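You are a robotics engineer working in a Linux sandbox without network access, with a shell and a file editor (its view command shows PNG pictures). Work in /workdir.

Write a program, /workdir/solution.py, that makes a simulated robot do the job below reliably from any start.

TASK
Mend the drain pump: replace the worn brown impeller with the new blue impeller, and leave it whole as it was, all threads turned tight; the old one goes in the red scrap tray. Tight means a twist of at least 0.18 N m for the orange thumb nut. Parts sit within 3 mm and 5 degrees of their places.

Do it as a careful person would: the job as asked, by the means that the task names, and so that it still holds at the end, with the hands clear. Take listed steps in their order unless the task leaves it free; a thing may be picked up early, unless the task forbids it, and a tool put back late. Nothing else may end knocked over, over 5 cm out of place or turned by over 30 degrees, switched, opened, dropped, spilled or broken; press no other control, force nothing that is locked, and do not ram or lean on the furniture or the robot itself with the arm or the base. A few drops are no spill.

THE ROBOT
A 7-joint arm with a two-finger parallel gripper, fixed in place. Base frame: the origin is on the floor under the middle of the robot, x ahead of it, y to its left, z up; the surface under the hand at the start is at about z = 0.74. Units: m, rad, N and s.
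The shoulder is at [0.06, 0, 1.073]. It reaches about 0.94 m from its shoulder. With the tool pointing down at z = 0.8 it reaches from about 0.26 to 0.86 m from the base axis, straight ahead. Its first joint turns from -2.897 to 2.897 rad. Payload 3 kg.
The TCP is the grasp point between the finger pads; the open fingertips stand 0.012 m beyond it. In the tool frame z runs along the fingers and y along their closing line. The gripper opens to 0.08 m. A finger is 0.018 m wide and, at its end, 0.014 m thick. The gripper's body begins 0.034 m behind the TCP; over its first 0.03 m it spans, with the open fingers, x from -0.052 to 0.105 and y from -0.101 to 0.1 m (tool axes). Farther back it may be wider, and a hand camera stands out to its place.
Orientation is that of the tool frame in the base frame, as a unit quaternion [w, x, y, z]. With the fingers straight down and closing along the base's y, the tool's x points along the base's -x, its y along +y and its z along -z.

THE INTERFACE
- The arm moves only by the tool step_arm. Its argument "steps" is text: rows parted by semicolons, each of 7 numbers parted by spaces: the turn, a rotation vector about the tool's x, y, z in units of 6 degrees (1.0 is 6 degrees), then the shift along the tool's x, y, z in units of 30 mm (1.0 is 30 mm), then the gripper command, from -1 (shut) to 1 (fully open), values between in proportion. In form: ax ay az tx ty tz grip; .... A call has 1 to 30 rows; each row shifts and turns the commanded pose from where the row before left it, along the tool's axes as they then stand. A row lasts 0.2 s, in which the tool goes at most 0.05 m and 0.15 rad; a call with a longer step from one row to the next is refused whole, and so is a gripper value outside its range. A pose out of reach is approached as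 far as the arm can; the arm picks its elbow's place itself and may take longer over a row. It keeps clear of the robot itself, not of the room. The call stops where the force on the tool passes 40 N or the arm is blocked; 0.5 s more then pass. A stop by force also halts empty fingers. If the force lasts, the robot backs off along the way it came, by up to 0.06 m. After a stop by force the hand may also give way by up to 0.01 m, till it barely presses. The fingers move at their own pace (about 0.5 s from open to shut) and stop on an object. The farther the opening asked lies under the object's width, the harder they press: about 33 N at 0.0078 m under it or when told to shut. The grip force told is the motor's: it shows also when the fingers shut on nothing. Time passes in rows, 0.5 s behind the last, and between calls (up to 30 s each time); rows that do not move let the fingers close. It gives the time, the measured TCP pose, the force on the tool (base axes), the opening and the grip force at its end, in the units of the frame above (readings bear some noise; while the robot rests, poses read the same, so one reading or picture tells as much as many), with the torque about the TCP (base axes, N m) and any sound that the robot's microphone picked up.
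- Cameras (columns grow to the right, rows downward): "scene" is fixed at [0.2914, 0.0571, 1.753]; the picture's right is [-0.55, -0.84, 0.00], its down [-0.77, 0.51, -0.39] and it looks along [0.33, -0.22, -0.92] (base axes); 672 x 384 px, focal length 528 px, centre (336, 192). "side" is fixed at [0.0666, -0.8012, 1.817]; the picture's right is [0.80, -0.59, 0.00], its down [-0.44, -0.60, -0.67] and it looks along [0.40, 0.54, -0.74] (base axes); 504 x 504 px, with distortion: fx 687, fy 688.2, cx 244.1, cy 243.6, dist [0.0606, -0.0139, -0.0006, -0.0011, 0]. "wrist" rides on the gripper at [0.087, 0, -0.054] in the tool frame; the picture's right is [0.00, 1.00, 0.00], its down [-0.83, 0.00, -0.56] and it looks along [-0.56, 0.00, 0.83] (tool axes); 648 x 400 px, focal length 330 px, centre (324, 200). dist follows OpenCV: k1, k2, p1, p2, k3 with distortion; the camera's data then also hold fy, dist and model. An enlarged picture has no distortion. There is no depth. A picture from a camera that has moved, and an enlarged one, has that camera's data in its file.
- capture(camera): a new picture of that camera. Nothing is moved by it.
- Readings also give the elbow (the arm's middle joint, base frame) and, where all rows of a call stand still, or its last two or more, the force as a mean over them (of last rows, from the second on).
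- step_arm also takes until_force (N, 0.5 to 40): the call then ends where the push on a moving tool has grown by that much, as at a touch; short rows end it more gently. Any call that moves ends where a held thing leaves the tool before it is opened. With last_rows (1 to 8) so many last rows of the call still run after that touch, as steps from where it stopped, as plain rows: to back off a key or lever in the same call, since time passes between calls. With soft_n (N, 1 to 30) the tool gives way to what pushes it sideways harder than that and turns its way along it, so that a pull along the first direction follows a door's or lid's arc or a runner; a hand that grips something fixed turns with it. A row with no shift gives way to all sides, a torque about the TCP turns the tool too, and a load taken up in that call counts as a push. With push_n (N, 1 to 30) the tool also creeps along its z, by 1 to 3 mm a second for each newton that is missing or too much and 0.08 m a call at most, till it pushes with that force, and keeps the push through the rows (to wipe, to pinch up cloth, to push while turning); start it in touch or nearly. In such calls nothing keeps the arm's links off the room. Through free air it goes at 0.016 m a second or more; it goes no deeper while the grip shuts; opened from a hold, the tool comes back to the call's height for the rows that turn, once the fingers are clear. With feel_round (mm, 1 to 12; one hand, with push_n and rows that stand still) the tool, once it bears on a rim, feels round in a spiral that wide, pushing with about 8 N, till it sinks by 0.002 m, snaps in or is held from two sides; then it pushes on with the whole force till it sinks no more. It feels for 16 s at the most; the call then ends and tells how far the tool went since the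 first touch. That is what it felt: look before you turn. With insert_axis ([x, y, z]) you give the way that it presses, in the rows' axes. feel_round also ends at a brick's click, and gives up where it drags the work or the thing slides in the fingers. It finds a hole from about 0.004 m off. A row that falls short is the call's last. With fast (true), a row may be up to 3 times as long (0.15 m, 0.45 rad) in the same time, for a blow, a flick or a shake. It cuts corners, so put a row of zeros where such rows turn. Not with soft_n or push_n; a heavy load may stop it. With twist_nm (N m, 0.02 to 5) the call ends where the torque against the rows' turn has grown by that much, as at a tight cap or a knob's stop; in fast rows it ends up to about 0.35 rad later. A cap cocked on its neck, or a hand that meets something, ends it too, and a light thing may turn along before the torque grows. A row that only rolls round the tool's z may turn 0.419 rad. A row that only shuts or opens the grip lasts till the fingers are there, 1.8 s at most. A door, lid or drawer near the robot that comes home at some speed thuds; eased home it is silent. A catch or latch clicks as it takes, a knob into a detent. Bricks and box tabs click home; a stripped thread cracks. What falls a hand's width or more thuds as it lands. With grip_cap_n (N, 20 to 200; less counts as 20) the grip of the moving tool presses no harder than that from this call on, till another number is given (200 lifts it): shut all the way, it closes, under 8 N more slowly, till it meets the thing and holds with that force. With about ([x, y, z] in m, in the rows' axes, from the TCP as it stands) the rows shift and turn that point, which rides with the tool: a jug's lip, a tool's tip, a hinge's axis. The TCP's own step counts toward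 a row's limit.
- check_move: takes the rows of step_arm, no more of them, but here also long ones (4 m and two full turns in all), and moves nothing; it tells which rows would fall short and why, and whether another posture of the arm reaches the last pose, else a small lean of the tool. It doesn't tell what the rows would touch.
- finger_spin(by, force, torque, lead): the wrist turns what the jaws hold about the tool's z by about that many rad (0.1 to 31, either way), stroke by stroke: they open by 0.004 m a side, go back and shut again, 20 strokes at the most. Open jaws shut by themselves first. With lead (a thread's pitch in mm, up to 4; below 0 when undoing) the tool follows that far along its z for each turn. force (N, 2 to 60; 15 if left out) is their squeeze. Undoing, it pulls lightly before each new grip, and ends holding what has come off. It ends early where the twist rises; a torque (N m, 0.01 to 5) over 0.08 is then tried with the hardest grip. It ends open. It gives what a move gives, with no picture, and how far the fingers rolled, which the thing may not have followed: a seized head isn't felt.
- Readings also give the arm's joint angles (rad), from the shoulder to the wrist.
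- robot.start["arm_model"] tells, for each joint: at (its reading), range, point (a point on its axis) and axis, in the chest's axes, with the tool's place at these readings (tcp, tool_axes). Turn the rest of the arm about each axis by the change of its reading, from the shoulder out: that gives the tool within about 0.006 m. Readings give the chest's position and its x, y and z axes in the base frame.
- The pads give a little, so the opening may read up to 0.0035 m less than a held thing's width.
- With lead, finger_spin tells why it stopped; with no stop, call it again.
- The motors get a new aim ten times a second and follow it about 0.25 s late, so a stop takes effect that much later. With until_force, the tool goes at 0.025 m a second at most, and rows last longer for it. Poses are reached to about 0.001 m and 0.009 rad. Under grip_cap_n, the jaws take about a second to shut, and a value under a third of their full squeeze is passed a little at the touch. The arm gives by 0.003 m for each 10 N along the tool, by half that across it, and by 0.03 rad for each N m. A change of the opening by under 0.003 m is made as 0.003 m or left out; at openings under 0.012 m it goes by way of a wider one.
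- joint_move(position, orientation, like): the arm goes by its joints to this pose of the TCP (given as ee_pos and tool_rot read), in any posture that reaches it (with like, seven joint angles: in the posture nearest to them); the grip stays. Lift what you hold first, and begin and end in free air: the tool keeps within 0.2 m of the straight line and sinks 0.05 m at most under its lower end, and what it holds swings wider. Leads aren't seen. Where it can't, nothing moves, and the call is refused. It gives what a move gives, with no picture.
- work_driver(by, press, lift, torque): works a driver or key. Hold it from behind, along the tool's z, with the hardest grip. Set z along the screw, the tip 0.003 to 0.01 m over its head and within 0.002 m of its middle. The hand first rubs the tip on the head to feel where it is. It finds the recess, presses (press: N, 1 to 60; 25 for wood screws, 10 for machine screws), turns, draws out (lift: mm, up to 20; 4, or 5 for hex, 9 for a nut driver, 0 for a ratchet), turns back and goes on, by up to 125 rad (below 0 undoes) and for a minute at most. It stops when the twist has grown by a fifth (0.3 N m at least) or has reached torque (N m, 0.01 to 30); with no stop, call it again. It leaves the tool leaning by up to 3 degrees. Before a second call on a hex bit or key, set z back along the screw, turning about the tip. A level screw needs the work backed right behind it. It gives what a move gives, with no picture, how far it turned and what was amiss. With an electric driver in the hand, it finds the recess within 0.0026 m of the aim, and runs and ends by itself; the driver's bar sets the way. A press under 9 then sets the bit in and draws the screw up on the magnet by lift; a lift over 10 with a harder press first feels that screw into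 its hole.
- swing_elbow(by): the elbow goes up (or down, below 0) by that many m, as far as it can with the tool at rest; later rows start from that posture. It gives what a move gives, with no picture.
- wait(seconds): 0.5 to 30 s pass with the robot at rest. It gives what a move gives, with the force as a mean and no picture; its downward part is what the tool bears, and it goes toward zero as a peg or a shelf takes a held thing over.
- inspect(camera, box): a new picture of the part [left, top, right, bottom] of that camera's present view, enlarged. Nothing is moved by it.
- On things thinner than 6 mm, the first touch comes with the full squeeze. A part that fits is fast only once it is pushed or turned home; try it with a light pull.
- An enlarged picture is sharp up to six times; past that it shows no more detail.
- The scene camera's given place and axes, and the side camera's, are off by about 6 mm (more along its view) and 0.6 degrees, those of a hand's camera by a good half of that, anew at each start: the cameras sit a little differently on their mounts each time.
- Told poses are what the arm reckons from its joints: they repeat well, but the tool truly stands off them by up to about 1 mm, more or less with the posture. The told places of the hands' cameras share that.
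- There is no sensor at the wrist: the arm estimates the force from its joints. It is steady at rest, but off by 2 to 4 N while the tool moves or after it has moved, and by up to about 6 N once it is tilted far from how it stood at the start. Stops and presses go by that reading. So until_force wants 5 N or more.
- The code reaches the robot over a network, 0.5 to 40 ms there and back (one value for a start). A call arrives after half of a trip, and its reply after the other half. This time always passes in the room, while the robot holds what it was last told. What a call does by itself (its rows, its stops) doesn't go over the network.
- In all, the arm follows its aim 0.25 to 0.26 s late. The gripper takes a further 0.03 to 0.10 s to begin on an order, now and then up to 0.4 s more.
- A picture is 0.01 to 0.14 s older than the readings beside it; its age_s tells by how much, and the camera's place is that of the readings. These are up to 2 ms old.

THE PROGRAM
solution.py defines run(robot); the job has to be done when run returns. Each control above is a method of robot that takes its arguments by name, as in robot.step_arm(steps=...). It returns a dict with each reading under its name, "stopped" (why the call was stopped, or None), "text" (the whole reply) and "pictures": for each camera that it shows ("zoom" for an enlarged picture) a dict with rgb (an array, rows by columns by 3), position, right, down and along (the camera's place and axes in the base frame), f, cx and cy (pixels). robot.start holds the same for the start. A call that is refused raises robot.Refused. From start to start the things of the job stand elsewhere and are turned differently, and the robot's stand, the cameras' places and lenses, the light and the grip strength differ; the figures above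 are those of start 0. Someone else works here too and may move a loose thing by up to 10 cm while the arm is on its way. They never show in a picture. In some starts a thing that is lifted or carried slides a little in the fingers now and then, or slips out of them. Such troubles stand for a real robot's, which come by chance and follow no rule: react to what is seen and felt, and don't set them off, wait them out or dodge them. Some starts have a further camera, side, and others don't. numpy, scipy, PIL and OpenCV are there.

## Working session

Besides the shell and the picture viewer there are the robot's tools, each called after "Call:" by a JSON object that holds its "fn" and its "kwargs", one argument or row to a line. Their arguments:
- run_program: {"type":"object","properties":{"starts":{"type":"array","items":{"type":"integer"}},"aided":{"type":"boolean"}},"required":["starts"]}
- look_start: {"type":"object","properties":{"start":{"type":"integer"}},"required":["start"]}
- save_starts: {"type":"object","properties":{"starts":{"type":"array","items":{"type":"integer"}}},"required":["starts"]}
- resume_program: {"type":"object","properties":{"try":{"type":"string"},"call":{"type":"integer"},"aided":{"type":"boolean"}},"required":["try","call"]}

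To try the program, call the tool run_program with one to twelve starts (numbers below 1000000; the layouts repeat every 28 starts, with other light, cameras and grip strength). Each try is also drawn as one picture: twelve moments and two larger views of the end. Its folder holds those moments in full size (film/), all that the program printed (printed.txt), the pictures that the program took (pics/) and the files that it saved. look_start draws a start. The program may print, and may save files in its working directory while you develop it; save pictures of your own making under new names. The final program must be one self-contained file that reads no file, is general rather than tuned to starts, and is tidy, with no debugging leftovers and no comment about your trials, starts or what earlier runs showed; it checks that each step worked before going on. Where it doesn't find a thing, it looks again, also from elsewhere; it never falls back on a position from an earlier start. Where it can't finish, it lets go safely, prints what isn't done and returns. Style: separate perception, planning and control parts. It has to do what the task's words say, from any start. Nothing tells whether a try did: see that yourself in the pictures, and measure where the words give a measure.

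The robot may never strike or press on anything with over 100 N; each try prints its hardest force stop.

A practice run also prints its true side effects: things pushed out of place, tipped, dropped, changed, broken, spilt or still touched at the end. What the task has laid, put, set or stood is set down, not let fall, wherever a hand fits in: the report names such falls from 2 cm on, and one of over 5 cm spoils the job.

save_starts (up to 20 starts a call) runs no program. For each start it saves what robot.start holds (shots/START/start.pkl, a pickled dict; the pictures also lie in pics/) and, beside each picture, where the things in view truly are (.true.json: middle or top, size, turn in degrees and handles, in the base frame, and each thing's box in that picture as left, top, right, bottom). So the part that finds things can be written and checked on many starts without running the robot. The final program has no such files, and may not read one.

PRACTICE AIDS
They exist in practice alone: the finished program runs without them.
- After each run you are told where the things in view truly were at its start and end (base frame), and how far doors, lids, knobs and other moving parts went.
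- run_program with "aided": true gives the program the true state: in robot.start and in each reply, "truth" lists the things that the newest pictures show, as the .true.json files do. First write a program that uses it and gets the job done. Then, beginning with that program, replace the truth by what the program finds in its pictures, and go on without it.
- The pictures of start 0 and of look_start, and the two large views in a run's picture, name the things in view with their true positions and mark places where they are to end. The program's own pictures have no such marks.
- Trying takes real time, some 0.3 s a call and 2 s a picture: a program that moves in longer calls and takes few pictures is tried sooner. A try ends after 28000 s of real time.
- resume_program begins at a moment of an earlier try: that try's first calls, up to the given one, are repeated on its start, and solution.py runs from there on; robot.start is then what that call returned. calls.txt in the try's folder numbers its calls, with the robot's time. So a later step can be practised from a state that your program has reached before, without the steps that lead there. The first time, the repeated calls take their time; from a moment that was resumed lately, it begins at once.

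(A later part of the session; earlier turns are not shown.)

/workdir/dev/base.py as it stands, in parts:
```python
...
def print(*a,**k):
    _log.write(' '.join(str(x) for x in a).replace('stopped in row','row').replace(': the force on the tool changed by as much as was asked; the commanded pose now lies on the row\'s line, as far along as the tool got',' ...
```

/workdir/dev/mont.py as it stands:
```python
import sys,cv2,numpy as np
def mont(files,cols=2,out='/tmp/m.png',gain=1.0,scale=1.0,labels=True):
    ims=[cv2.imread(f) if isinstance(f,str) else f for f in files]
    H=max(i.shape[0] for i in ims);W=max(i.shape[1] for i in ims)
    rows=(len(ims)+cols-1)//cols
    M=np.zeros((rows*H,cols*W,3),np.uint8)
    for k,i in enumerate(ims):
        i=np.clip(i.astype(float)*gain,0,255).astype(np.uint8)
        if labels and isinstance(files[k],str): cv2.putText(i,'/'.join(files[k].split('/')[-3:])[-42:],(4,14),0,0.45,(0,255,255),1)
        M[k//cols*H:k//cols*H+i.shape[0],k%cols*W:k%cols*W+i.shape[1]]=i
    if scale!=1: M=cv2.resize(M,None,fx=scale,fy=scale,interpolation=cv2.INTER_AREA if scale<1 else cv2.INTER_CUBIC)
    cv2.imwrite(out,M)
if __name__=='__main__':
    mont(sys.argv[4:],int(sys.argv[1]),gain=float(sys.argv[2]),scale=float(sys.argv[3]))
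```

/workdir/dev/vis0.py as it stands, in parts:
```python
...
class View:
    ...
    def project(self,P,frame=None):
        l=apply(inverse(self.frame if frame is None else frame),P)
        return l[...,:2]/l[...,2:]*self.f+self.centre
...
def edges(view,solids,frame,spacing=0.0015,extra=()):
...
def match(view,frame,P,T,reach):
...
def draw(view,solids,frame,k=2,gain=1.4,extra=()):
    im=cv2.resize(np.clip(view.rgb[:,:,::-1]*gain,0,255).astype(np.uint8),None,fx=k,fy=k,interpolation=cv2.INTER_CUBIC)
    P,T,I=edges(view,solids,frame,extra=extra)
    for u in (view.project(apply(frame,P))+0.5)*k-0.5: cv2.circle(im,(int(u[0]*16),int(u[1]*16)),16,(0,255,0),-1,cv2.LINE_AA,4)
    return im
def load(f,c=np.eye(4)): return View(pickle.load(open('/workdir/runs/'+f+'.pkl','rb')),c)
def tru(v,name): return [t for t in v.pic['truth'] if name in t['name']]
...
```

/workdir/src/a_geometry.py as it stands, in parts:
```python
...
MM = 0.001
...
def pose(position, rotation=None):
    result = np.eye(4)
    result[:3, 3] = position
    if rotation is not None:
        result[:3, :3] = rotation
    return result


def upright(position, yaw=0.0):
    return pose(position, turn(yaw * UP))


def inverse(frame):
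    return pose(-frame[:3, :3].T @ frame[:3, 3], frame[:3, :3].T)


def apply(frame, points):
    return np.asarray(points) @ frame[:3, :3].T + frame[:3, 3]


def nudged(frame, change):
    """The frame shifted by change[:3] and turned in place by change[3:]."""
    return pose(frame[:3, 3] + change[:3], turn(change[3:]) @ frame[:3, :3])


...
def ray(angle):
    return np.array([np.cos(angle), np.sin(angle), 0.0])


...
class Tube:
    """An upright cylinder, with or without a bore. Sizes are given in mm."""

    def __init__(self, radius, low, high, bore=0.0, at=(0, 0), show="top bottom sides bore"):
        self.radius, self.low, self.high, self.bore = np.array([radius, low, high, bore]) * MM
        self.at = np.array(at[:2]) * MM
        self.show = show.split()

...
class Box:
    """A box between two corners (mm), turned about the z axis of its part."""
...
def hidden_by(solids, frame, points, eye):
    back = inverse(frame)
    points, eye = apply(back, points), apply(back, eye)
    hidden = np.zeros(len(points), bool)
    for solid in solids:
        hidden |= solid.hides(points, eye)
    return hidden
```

View /tmp/m.png

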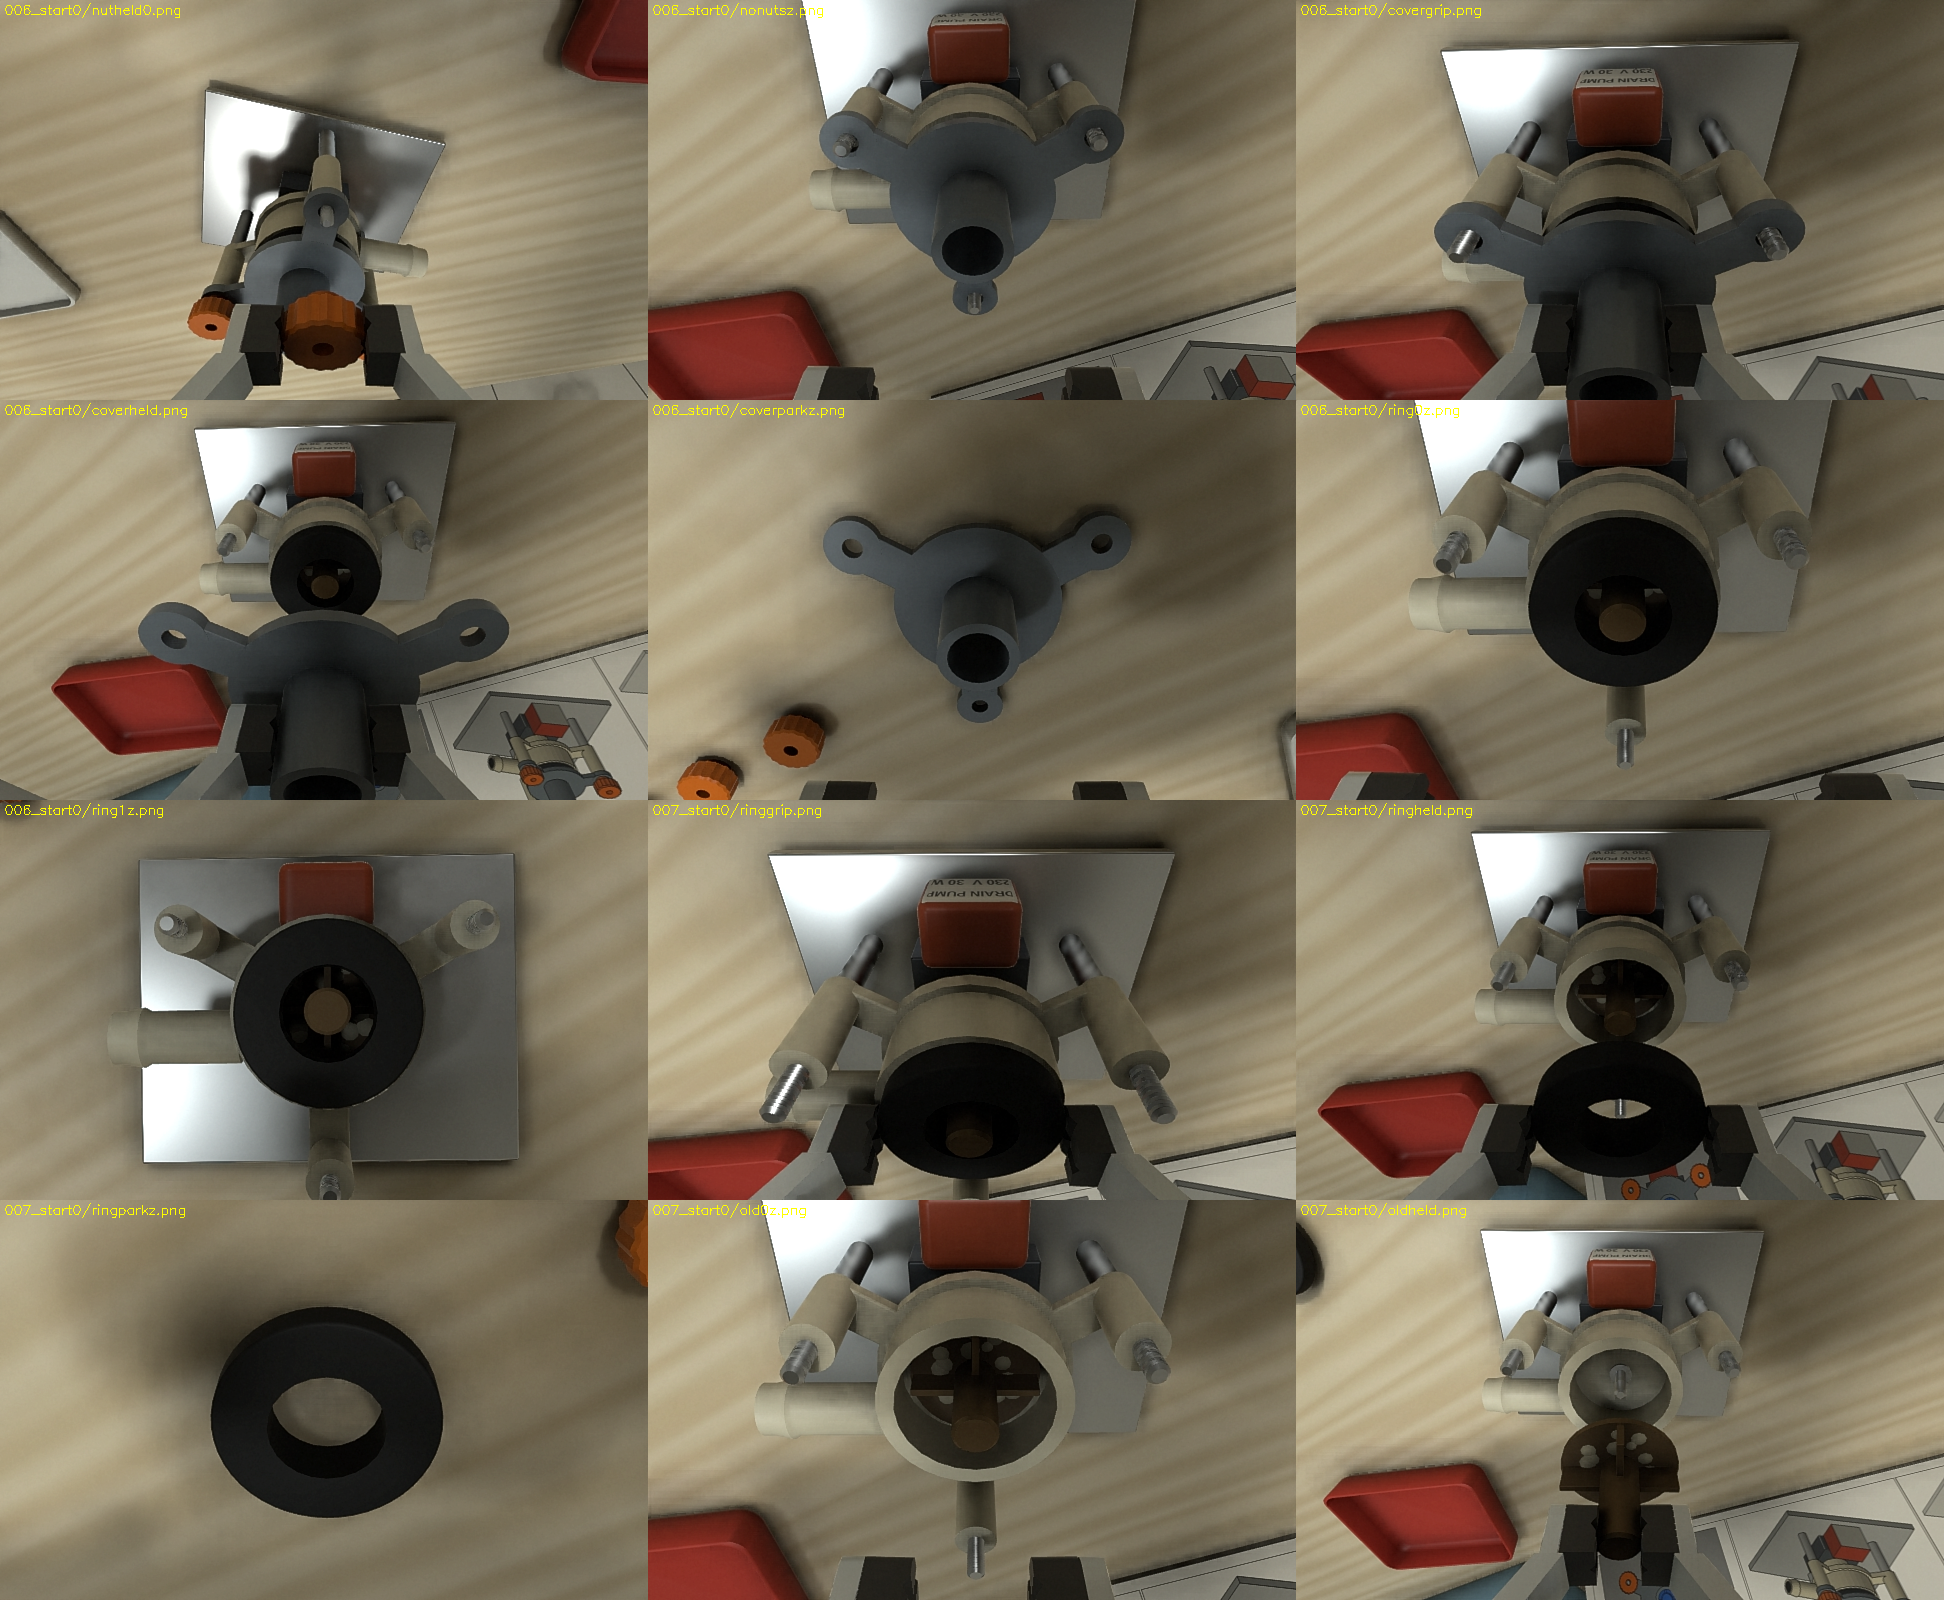

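```bash
cd /workdir/runs; python3 ../dev/mont.py 3 1.3 1 007_start0/oldparkz.png 007_start0/empty0z.png 007_start0/empty1z.png 007_start0/blue0z.png 007_start0/blueheld.png 007_start0/blueover.png 008_start0/bluedonez.png 008_start0/coverover.png 008_start0/nutover1.png 008_start0/nutin1.png 008_start0/endz.png 011_start5/held1z.png
```

```text
(no output)
```

View /tmp/m.png

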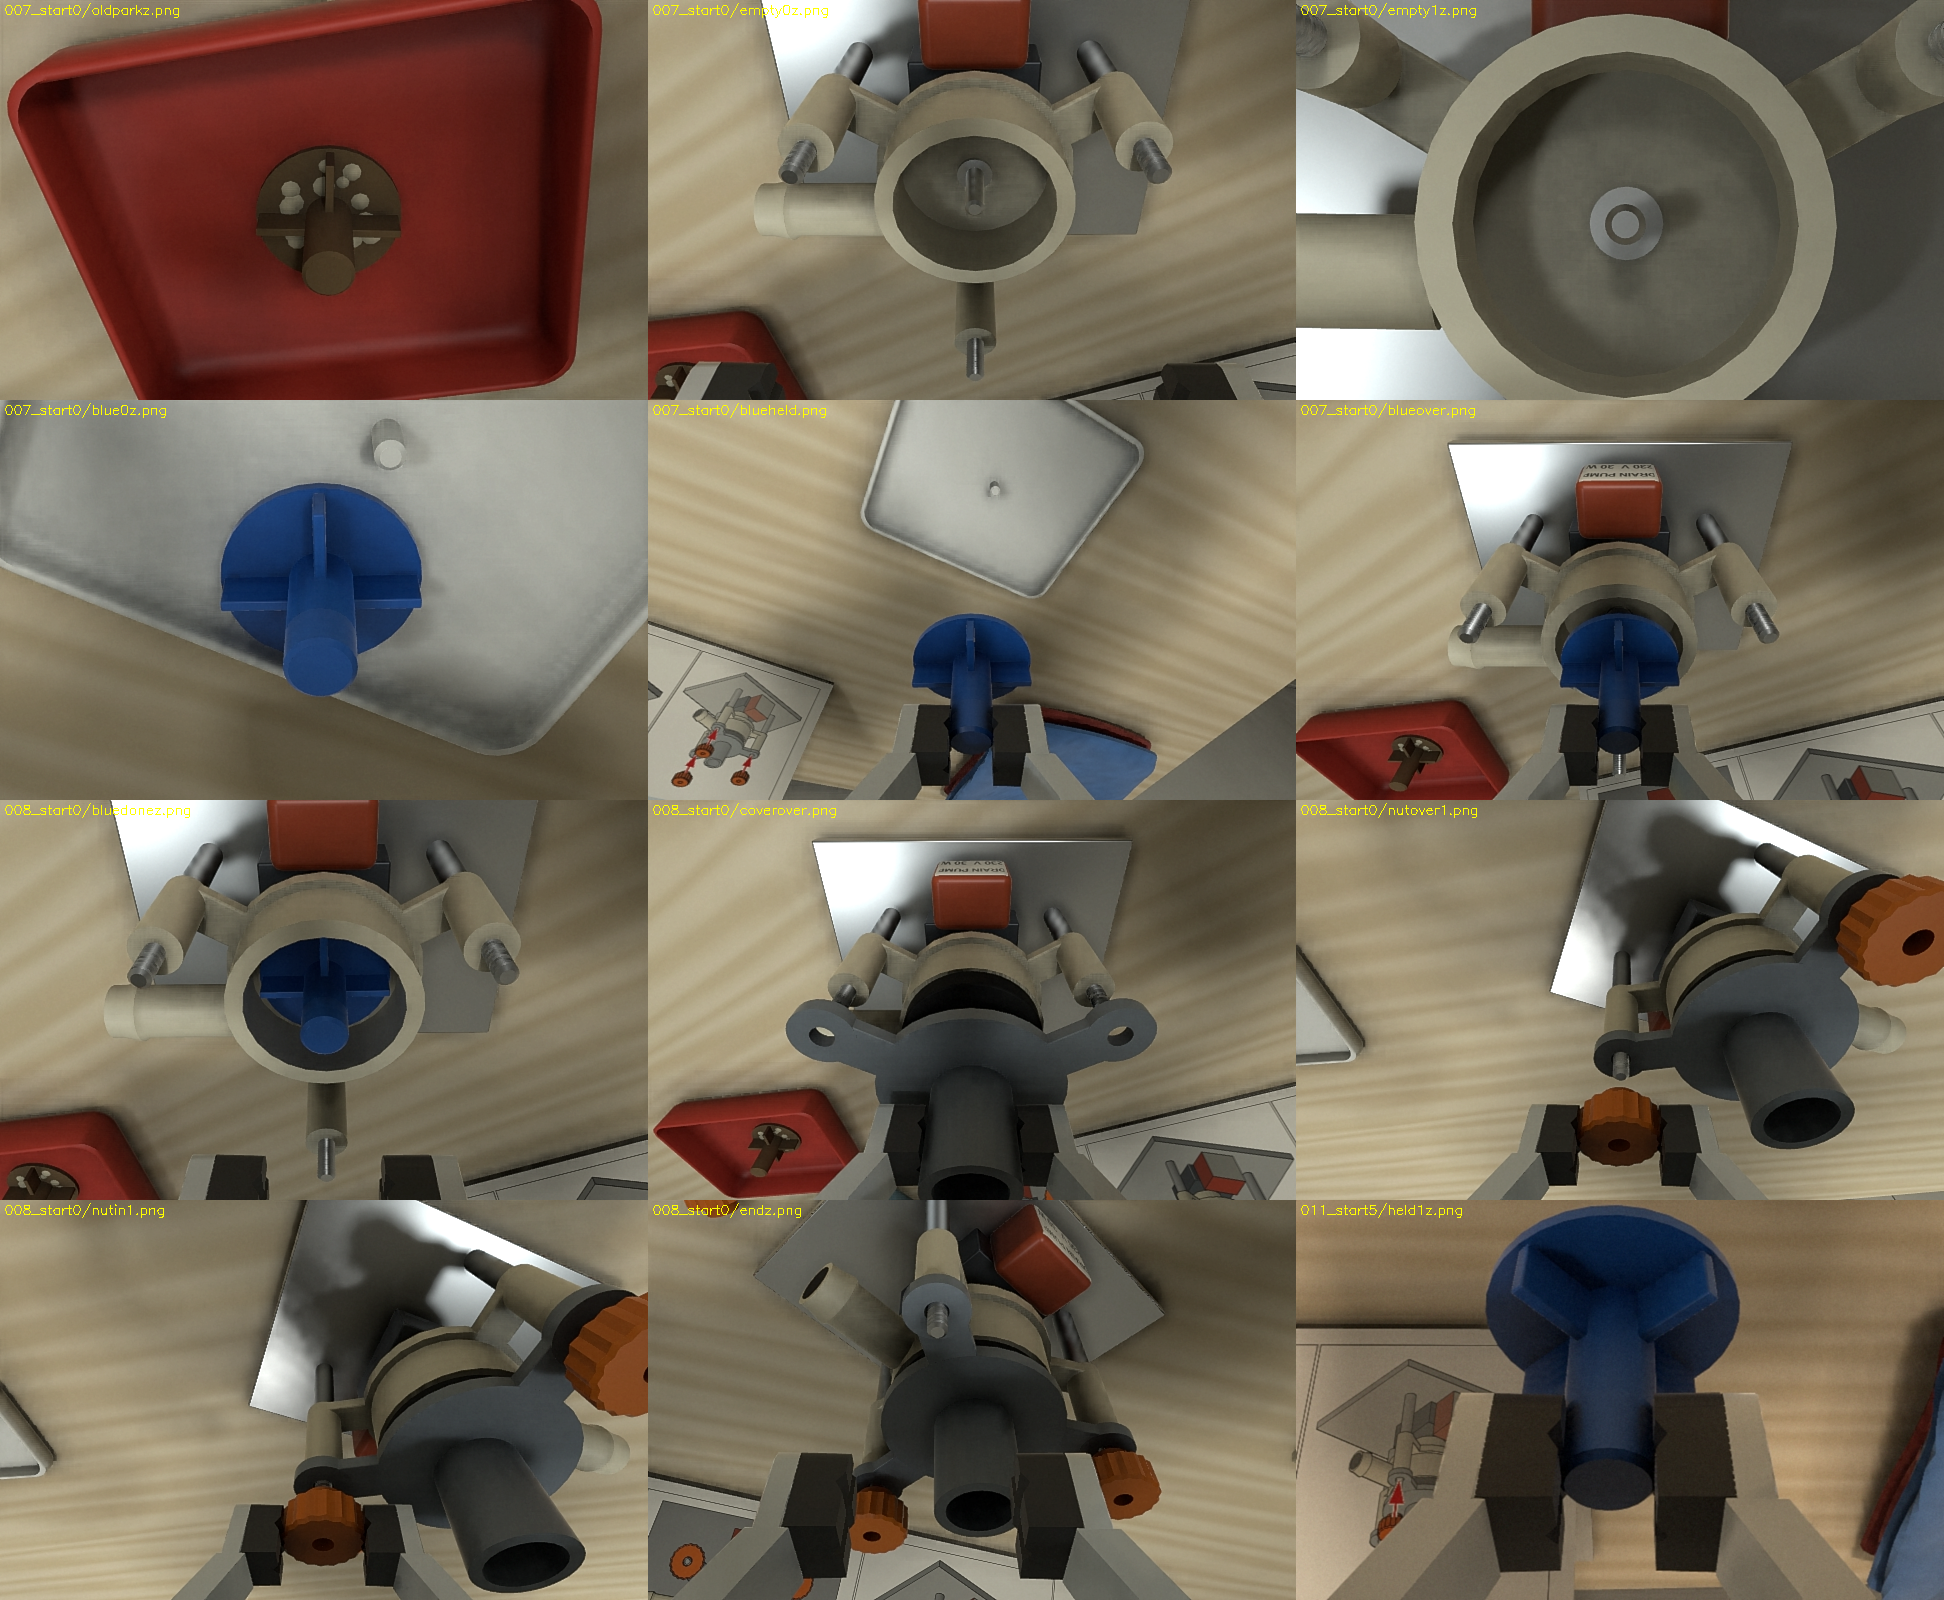

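```bash
cd /workdir/shots; ls 0 0/pics; python3 ../dev/mont.py 6 1.0 0.5 $(for i in $(seq 0 27); do ls $i/pics/*wrist.png; done); head -c 1500 ../runs/011_start1/calls.txt
```

```text
0:
pics
start.pkl

0/pics:
000_scene.json
000_scene.png
000_scene.true.json
000_side.json
000_side.png
000_side.true.json
000_wrist.json
000_wrist.png
000_wrist.true.json
1 2.5 s step_arm
2 2.5 s capture
3 4.8 s step_arm
4 4.9 s capture
5 4.9 s inspect
6 8.0 s step_arm
7 8.0 s capture
8 8.1 s inspect
9 11.0 s step_arm
10 11.0 s capture
11 11.1 s inspect
12 14.0 s step_arm
13 14.0 s capture
14 14.9 s step_arm
15 14.9 s capture
16 15.0 s inspect
17 16.3 s step_arm
18 17.0 s step_arm
19 18.0 s step_arm
20 18.0 s capture
21 19.5 s step_arm
22 19.5 s capture
23 20.6 s step_arm
24 20.6 s capture
25 20.6 s inspect
26 23.2 s step_arm
27 23.2 s capture
28 23.9 s step_arm
29 25.2 s step_arm
30 28.0 s step_arm
31 28.9 s step_arm
32 30.0 s step_arm
33 30.0 s capture
```

View /tmp/m.png

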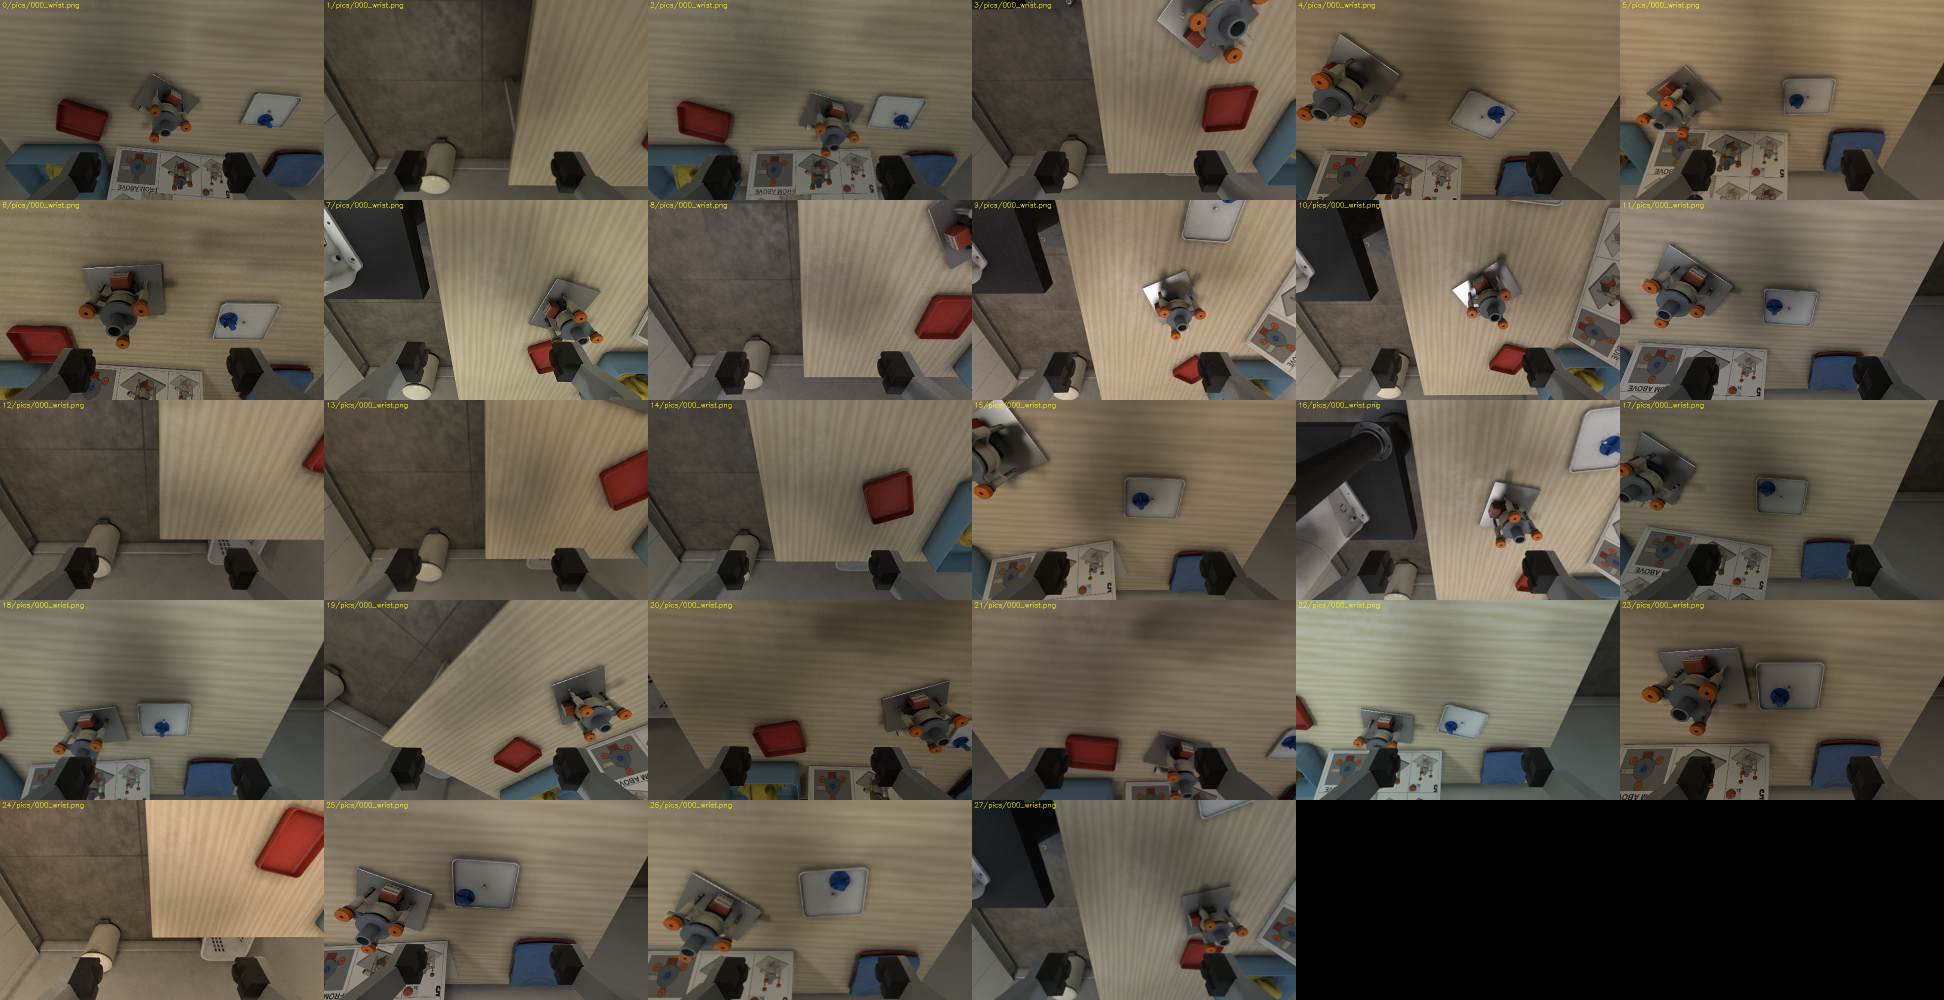

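```bash
cd /workdir; cat > dev/t2.py <<'E'
exec(open('/workdir/dev/vis0.py').read())
np.set_printoptions(precision=2,suppress=True,linewidth=200)
def ch(rgb):
    l=np.log(np.asarray(rgb,float)+4); return np.stack([l[...,0]-l[...,1],l[...,2]-l[...,1],l.mean(-1)],-1)
def samp(v,P):
    uv=v.project(np.atleast_2d(P)); ok=(uv[:,0]>0)&(uv[:,0]<v.rgb.shape[1]-1)&(uv[:,1]>0)&(uv[:,1]<v.rgb.shape[0]-1)
    uv=np.round(uv[ok]).astype(int)
    return np.median(ch(v.rgb[uv[:,1],uv[:,0]]),0) if len(uv) else np.full(3,np.nan)
circ=lambda c,r,z:np.array([np.r_[c[:2],z]+r*ray(a) for a in np.arange(0,6.28,0.2)])
for i in range(1,13):
    d='011_start%d'%i; v=load(d+'/over'); b=tru(v,'pump body')[0]['centre']
    wood=samp(v,circ(b,0.14,0.74))
    out=[wood]
    n=tru(v,'nut')[0]['centre']; out.append(samp(v,circ(n,0.007,0.848))-wood)
    s=tru(v,'red scrap'); out.append(samp(v,circ(s[0]['centre'],0.02,0.744))-wood if s else np.zeros(3))
    v=load(d+'/cal1'); out.append(samp(v,circ(b,0.024,0.832))-wood)
    out.append(samp(v,circ(b,0.13,0.74))-wood)
    v=load(d+'/blue0'); n=tru(v,'blue imp')[0]['centre']; out.append(samp(v,circ(n,0.012,0.75))-wood)
    s=tru(v,'spares')[0]['centre'];out.append(samp(v,circ(s,0.04,0.744))-wood)
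    v=load(d+'/held2'); out.append(samp(v,circ(np.array(v.pic['ee']),0.016,v.pic['ee'][2]-0.033))-wood)
    print(i,*out)
print('wood nut red cover wood2 blue white blueheld')
for d,name,r,z in [('006_start0/ring0','seal',0.022,0.827),('006_start14/ring0','seal',0.022,0.827),('007_start0/ringpark','seal',0.022,0.755),('007_start0/oldpark','brown',0.004,0.778),('007_start0/old0','brown',0.004,0.832),('007_start0/oldheld','brown',0.015,None),('006_start0/coverpark','cover',0.024,0.745),('006_start14/coverpark','cover',0.024,0.745),('006_start0/coverheld','cover',0.024,None),('006_start14/nutheld0','nut',0.008,None),('006_start0/nutpark0','nut',0.008,None)]:
    v=load(d); t=sorted(tru(v,name),key=lambda t:np.linalg.norm(np.array(t.get('centre',[9,9,9]))-v.pic['ee']))[0]
    z=z or (t['foot_top_z'][1] if name=='nut' else t['foot_top_z'][0]+0.004)
    w=np.median(ch(v.rgb[:100].reshape(-1,3)),0)
    print(d,w,samp(v,circ(t['centre'],r,z))-w)
for i in range(28):
    S=pickle.load(open('/workdir/shots/%d/start.pkl'%i,'rb')); v=View(S['pictures']['scene'])
    import json; T=json.load(open('/workdir/shots/%d/pics/000_scene.true.json'%i))
    if i==0: print(S.keys()); print(str(T)[:400])
    print(i,S['ee_pos'],S['tool_rot'],np.round(S['pictures']['scene']['position'],2),S['pictures']['scene']['f'],S['pictures']['wrist']['f'],S['pictures']['wrist']['rgb'].shape,[k for k in S['pictures']['wrist'] if k in('dist','fy')],[k for k in S['pictures']['scene'] if k in('dist','fy')])
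E
python3 dev/t2.py
```

```text
1 [ 0.09 -0.24  4.59] [ 0.55 -0.75 -0.62] [ 0.84  0.05 -0.7 ] [-0.14  0.22 -0.51] [ 0.    0.   -0.03] [-0.75  0.79 -1.09] [-0.08  0.15 -0.03] [-0.65  0.85 -1.86]
2 [ 0.07 -0.21  4.43] [ 0.56 -0.8  -0.77] [0. 0. 0.] [-0.14  0.24 -0.46] [ 0.    0.01 -0.  ] [-0.78  0.83 -1.09] [-0.09  0.16  0.1 ] [-0.62  0.83 -1.57]
3 [ 0.12 -0.2   4.69] [ 0.56 -0.88 -0.55] [ 0.87  0.04 -0.89] [-0.13  0.22 -0.5 ] [ 0.01 -0.   -0.  ] [-0.74  0.79 -1.22] [-0.08  0.13 -0.15] [-0.71  0.78 -1.71]
4 [ 0.15 -0.25  4.57] [ 0.54 -0.84 -0.6 ] [0. 0. 0.] [-0.15  0.21 -0.74] [ 0.01 -0.02 -0.23] [-0.71  0.77 -1.14] [-0.08  0.13 -0.25] [-0.55  0.77 -2.04]
5 [ 0.16 -0.27  4.53] [ 0.55 -0.83 -0.68] [ 0.86  0.03 -0.53] [-0.13  0.21 -0.5 ] [-0.    0.01  0.19] [-0.68  0.79 -0.98] [-0.09  0.15  0.33] [-0.56  0.7  -1.31]
6 [ 0.11 -0.25  4.62] [ 0.56 -0.82 -0.71] [ 0.89  0.03 -0.81] [-0.13  0.22 -0.58] [ 0.01 -0.01  0.  ] [-0.77  0.83 -1.18] [-0.09  0.16 -0.04] [-0.54  0.81 -2.04]
7 [ 0.08 -0.21  4.68] [ 0.53 -0.55 -0.65] [ 0.71  0.08 -0.7 ] [-0.14  0.21 -0.39] [ 0.01 -0.03  0.06] [-0.71  0.77 -1.09] [-0.08  0.14  0.02] [-0.46  0.68 -1.53]
8 [ 0.09 -0.15  4.78] [ 0.57 -0.81 -0.57] [ 0.83  0.05 -0.77] [-0.14  0.2  -0.56] [ 0.   -0.01  0.03] [-0.7   0.77 -1.21] [-0.09  0.15  0.09] [-0.57  0.72 -1.84]
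9 [ 0.13 -0.19  4.89] [ 0.55 -0.76 -0.64] [0. 0. 0.] [-0.13  0.21 -0.67] [ 0.01 -0.01 -0.07] [-0.68  0.76 -1.1 ] [-0.08  0.14  0.08] [-0.61  0.77 -1.92]
10 [ 0.11 -0.18  4.81] [ 0.54 -0.7  -0.63] [0. 0. 0.] [-0.14  0.23 -0.6 ] [-0.   -0.   -0.08] [-0.76  0.78 -1.06] [-0.08  0.15  0.01] [-0.62  0.78 -1.85]
11 [ 0.08 -0.13  4.68] [ 0.54 -0.72 -0.75] [ 0.86  0.05 -0.65] [-0.14  0.22 -0.67] [ 0.01 -0.02 -0.09] [-0.73  0.77 -1.12] [-0.08  0.13 -0.14] [-0.55  0.77 -2.03]
12 [ 0.12 -0.22  4.73] [ 0.55 -0.7  -0.68] [ 0.85  0.03 -0.77] [-0.14  0.22 -0.57] [ 0.01  0.01 -0.04] [-0.71  0.76 -0.97] [-0.08  0.15  0.11] [-0.73  0.77 -1.85]
wood nut red cover wood2 blue white blueheld
006_start0/ring0 [ 0.07 -0.19  4.47] [-0.07  0.13 -1.71]
006_start14/ring0 [ 0.06 -0.16  4.46] [-0.06  0.13 -2.2 ]
007_start0/ringpark [ 0.08 -0.21  4.64] [-0.08  0.16 -1.53]
007_start0/oldpark [ 0.09 -0.19  4.45] [ 0.13 -0.2  -0.7 ]
007_start0/old0 [ 0.07 -0.19  4.3 ] [ 0.17 -0.29 -1.01]
007_start0/oldheld [ 0.07 -0.19  4.41] [ 0.16 -0.23 -1.32]
006_start0/coverpark [ 0.08 -0.23  4.32] [-0.15  0.23 -0.57]
006_start14/coverpark [ 0.08 -0.18  4.54] [-0.14  0.18 -0.82]
006_start0/coverheld [ 0.07 -0.2   4.43] [-0.11  0.11 -1.31]
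006_start14/nutheld0 [ 0.08 -0.18  4.55] [ 0.53 -0.51 -1.66]
006_start0/nutpark0 [ 0.07 -0.2   4.59] [ 0.57 -0.79 -1.19]
dict_keys(['stopped', 'text', 't', 'ee_pos', 'tool_rot', 'ft_force', 'moment', 'finger_gap', 'grip_force', 'joint angles', 'elbow', 'chest position', 'chest axes', 'pictures', 'arm_model'])
{'time_s': 0.0, 'things': [{'name': 'pump body', 'centre': [0.57, -0.104, 0.79], 'size': [0.16, 0.13, 0.101], 'yaw': -123.0, 'tilt': 0, 'foot_top_z': [0.74, 0.841], 'box': [289, 203, 372, 279]}, {'name': 'blue impeller', 'centre': [0.632, 0.212, 0.761], 'size': [0.044, 0.044, 0.034], 'yaw': 21.0, 'tilt': 0, 'foot_top_z': [0.744, 0.778], 'box': [161, 295, 185, 318]}, {'name': 'seal ring', 'centre':
0 [0.376, -0.1095, 1.0885] [0.002, -0.001, 1.0, -0.001] [0.29 0.06 1.75] 527.5 329.9 (400, 648, 3) [] []
1 [0.3868, 0.1791, 1.0085] [0.0, 0.001, 1.0, 0.0] [0.07 0.34 1.79] 511.1 329.9 (400, 648, 3) [] []
2 [0.3773, -0.0423, 1.0854] [0.0, 0.001, 1.0, 0.0] [ 0.29 -0.3   1.75] 503.9 329.9 (400, 648, 3) [] []
3 [0.2163, 0.4618, 1.0662] [0.0, 0.0, 1.0, 0.0] [0.43 0.54 1.74] 449.2 329.9 (400, 648, 3) [] []
4 [0.419, 0.0559, 1.0264] [0.0, 0.0, 1.0, 0.0] [ 0.3  -0.18  1.8 ] 527.5 329.9 (400, 648, 3) [] []
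5 [0.4795, -0.064, 1.0862] [0.0, 0.0, 1.0, 0.0] [ 0.35 -0.42  1.75] 491.0 329.9 (400, 648, 3) [] []
6 [0.398, -0.1465, 1.0078] [0.002, 0.004, 1.0, 0.001] [ 0.34 -0.27  1.76] 429.2 329.9 (400, 648, 3) [] []
7 [-0.0039, 0.3856, 1.0553] [0.0, 0.001, 1.0, 0.0] [0.07 0.57 1.79] 366.1 329.9 (400, 648, 3) [] []
8 [0.2597, 0.3849, 1.0462] [0.0, 0.0, 1.0, 0.0] [0.43 0.36 2.09] 527.5 329.9 (400, 648, 3) [] []
9 [-0.0105, 0.4854, 1.1061] [0.0, 0.0, 1.0, 0.001] [0.51 0.41 1.77] 451.3 329.9 (400, 648, 3) [] []
10 [-0.0327, 0.4838, 1.1006] [-0.001, 0.0, 1.0, -0.001] [0.41 0.24 2.11] 527.5 329.9 (400, 648, 3) [] []
11 [0.3999, 0.0959, 1.0625] [0.001, 0.0, 1.0, 0.0] [ 0.36 -0.01  1.72] 496.0 329.9 (400, 648, 3) [] []
12 [0.4603, 0.266, 1.0211] [0.0, 0.002, 1.0, 0.0] [0.25 0.4  1.79] 424.4 329.9 (400, 648, 3) [] []
13 [0.4077, 0.2627, 1.0982] [0.0, 0.0, 1.0, 0.0] [0.28 0.42 1.8 ] 470.7 329.9 (400, 648, 3) [] []
14 [0.3175, 0.4439, 1.0831] [0.0, 0.001, 1.0, 0.0] [0.45 0.47 1.74] 389.2 329.9 (400, 648, 3) [] []
15 [0.4318, -0.0337, 1.0382] [0.0, 0.001, 1.0, 0.0] [ 0.31 -0.28  1.77] 485.5 329.9 (400, 648, 3) [] []
16 [-0.1834, 0.3675, 1.0798] [0.0, 0.0, 1.0, 0.0] [-0.14  0.33  1.74] 481.4 329.9 (400, 648, 3) [] []
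17 [0.431, 0.222, 1.0901] [0.0, 0.0, 1.0, 0.0] [0.64 0.01 1.77] 357.9 329.9 (400, 648, 3) [] []
18 [0.3898, 0.1616, 1.052] [0.001, 0.0, 1.0, 0.0] [ 0.66 -0.12  1.75] 486.0 329.9 (400, 648, 3) [] []
19 [0.4913, -0.039, 1.083] [0.0, 0.0, 1.0, 0.0] [0.65 0.15 1.82] 447.1 329.9 (400, 648, 3) [] []
20 [0.328, -0.3898, 1.0506] [0.0, 0.0, 1.0, 0.0] [ 0.33 -0.04  1.76] 457.0 329.9 (400, 648, 3) [] []
21 [0.3015, -0.3084, 1.0043] [0.0, 0.0, 1.0, 0.0] [0.35 0.03 1.73] 482.4 329.9 (400, 648, 3) [] []
22 [0.3757, 0.1036, 1.096] [0.0, -0.002, 1.0, -0.001] [ 0.26 -0.21  1.71] 527.5 329.9 (400, 648, 3) [] []
23 [0.5123, 0.0975, 1.0149] [-0.001, -0.001, 1.0, -0.001] [ 0.4  -0.08  1.75] 497.4 329.9 (400, 648, 3) [] []
24 [0.3819, 0.2996, 1.1018] [0.0, 0.0, 1.0, 0.0] [-0.11  0.34  1.73] 440.7 329.9 (400, 648, 3) [] []
25 [0.5122, 0.2185, 1.0134] [0.0, 0.0, 1.0, 0.0] [ 0.37 -0.2   1.75] 477.9 329.9 (400, 648, 3) [] []
26 [0.481, 0.0639, 1.0031] [0.0, 0.0, 1.0, 0.0] [ 0.35 -0.36  1.76] 467.6 329.9 (400, 648, 3) [] []
27 [-0.0511, 0.4824, 1.0911] [0.0, 0.001, 1.0, 0.0] [0.27 0.48 1.74] 430.3 329.9 (400, 648, 3) [] []
```

```bash
cd /workdir; cat > dev/dims.py <<'E'
exec(open('/workdir/dev/vis0.py').read())
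from mont import mont
np.set_printoptions(precision=2,suppress=True,linewidth=200)
A=[np.pi/2+k*2*np.pi/3 for k in range(3)]
def pump(d):
    S=[Box((-80,-65,0),(80,65,d['plate']),show='top'),
       Box((-d['mx'],d['my0'],d['mz0']),(d['mx'],d['my1'],d['mz1'])),
       Box((-22,-28,4),(22,20,40),show=''),
       Tube(d['hr'],d['hz0'],d['hz1'],d['hb'],show='top bore sides'),Tube(d['fr'],d['fz0'],d['hz0'],show='top bottom'),
       Box((25,-10,52),(74,10,72),show='')]
    for a in A:
        at=d['R']*ray(a)
        S+=[Tube(d['pr'],d['pz0'],d['pz1'],at=at),Tube(d['sr'],d['pz1'],d['sz'],at=at,show='top sides'),Tube(d['lr'],4,d['pz0'],at=at,show='sides'),
            Box((28,-3,52),(47,3,70),a,show='')]
    return S
def cover(d,z=0):
    S=[Tube(d['cr'],z,z+d['ct'],show='top bottom'),Tube(d['cpr'],z+d['ct'],z+d['ch'],d['cpb'],show='top bore sides')]
    for a in A: S+=[Tube(d['er'],z,z+d['ct'],d['eb'],at=d['R']*ray(a),show='top bottom bore'),Box((26,-d['aw'],z),(46,d['aw'],z+d['ct']),a)]
    return S
def nut(d,z=0,at=(0,0)): return [Tube(d['nr'],z+d['nz'],z+d['nh'],d['nb'],at=at)]
def ring(d,z=0): return [Tube(d['rr'],z+d['rz'],z+d['rh'],d['rb'])]
def imp(d,z=0): return [Tube(d['ir'],z+d['iz0'],z+d['iz1'],show='top bottom'),Tube(d['ih'],z+d['iz1'],z+d['iH'],show='top sides')]
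D=dict(plate=4,mx=17,my0=-52,my1=-22,mz0=10,mz1=40,hr=30.5,hz0=53,hz1=79,hb=25,fr=32,fz0=48,R=52,pr=7,pz0=55,pz1=87,sr=3,sz=101,lr=4,
 cr=30,ct=5,cpr=14,ch=38,cpb=10,er=9,eb=3.75,aw=6,nr=12.6,nz=6,nh=16,nb=3.2,rr=29,rz=7,rh=15,rb=15,ir=22,iz0=0,iz1=3,ih=7,iH=34.5)
def full(d): return pump(d)+ring(d,72)+cover(d,87)+[s for a in A for s in nut(d,92,d['R']*ray(a))]
def fingers(v):
    q=v.pic['rot']; T=pose(v.pic['ee'],Rotation.from_quat([*q[1:],q[0]]).as_matrix()); g=v.pic['gap']*500
    return ([Box((-13,g-1,-40),(13,g+32,15),show=''),Box((-13,-g-32,-40),(13,-g+1,15),show='')],T)
def alledges(v,S,F,sp=0.0015):
    le=apply(inverse(F),v.frame[:3,3]); E=[(p,t) for s in S for p,t in s.edges(le,sp)]
    return [np.concatenate(x) for x in zip(*E)]
import scipy.sparse as sps
def bundle(groups,Cs,d,free,reaches,fitC=True,prior=1.0):
    # groups: dict(start,views,model,F,dof)
    for reach in reaches:
        keys=[k for k in free]; starts=sorted(Cs); nG=len(groups); N=len(keys)+6*len(starts)+6*nG
        H=np.zeros((N,N)); g=np.zeros(N); allr=[]
        for gi,G in enumerate(groups):
            S=G['model'](d); F=G['F']; C=Cs[G['start']]
            for v in G['views']:
                v.frame=v.told@C; P,T=alledges(v,S,F); W=apply(F,P); eye=v.frame[:3,3]
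                uv=v.project(W); ok=~hidden_by(S,F,W,eye)&~hidden_by(*fingers(v),W,eye)&(uv[:,0]>3)&(uv[:,0]<v.rgb.shape[1]-4)&(uv[:,1]>3)&(uv[:,1]<v.rgb.shape[0]-4)
                q,n,w,sc=match(v,F,P[ok],T[ok],reach*MM)
                f=lambda P,F,C:np.sum((v.project(apply(F,P[ok]),v.told@C)-q)*n,1)/sc/MM
                r=f(P,F,C); J=np.zeros((len(r),N))
                for i,k in enumerate(keys):
                    P2=alledges(v,G['model']({**d,k:d[k]+1e-5}),F)[0]
                    if len(P2)==len(P): J[:,i]=(f(P2,F,C)-r)/1e-5
                o=len(keys)+6*starts.index(G['start']); o2=len(keys)+6*len(starts)+6*gi
                for i,e in enumerate(np.eye(6)*1e-6):
                    if fitC: J[:,o+i]=(f(P,F,C@nudged(np.eye(4),e))-r)/1e-3
                    if G['dof'][i]: J[:,o2+i]=(f(P,nudged(F,e),C)-r)/1e-3
                w=w/(1+(r/(0.35*reach))**2); H+=J.T@(J*w[:,None]); g+=J.T@(w*r); allr.append(r[w>0.2])
        reg=np.r_[np.full(len(keys),prior),np.full(N-len(keys),0.002)]
        x=-np.linalg.solve(H+np.diag(reg),g)
        for i,k in enumerate(keys): d[k]+=x[i]
        for i,s in enumerate(starts): o=len(keys)+6*i; Cs[s]=Cs[s]@nudged(np.eye(4),x[o:o+6]*1e-3)
        for gi,G in enumerate(groups): o=len(keys)+6*len(starts)+6*gi; G['F']=nudged(G['F'],x[o:o+6]*1e-3)
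    print('median',np.median(np.abs(np.concatenate(allr))),{k:round(d[k],2) for k in keys})
FLAT=[1,1,0,0,0,1]
def pumpgroup(run,names,model,st):
    V=[load(run+'/'+n) for n in names]; b=tru(V[0],'pump body')[0]
    return dict(start=st,views=V,model=model,F=upright(np.r_[b['centre'][:2],0.74],np.radians(b['yaw'])),dof=FLAT)
def show(groups,Cs,d,k=1.0):
    ims=[]
    for G in groups:
        for v in G['views']:
            v.frame=v.told@Cs[G['start']]; ims.append(draw(v,G['model'](d),G['F'],k,extra=[fingers(v)]))
    return ims
E
cat > dev/t3.py <<'E'
exec(open('/workdir/dev/dims.py').read())
C0,F0=pickle.load(open('/tmp/cal0.pkl','rb')); Cs={0:C0}; d=dict(D)
G=[pumpgroup('006_start0',['cal0z','cal2z'],full,0),pumpgroup('007_start0',['empty0z','empty2z'],pump,0),pumpgroup('006_start0',['ring1z','ring0'],lambda d:pump(d)+ring(d,72),0)]
for g in G: g['F']=F0
mont(show(G,Cs,d,1.45),2)
E
python3 dev/t3.py
```

```text
(no output)
```

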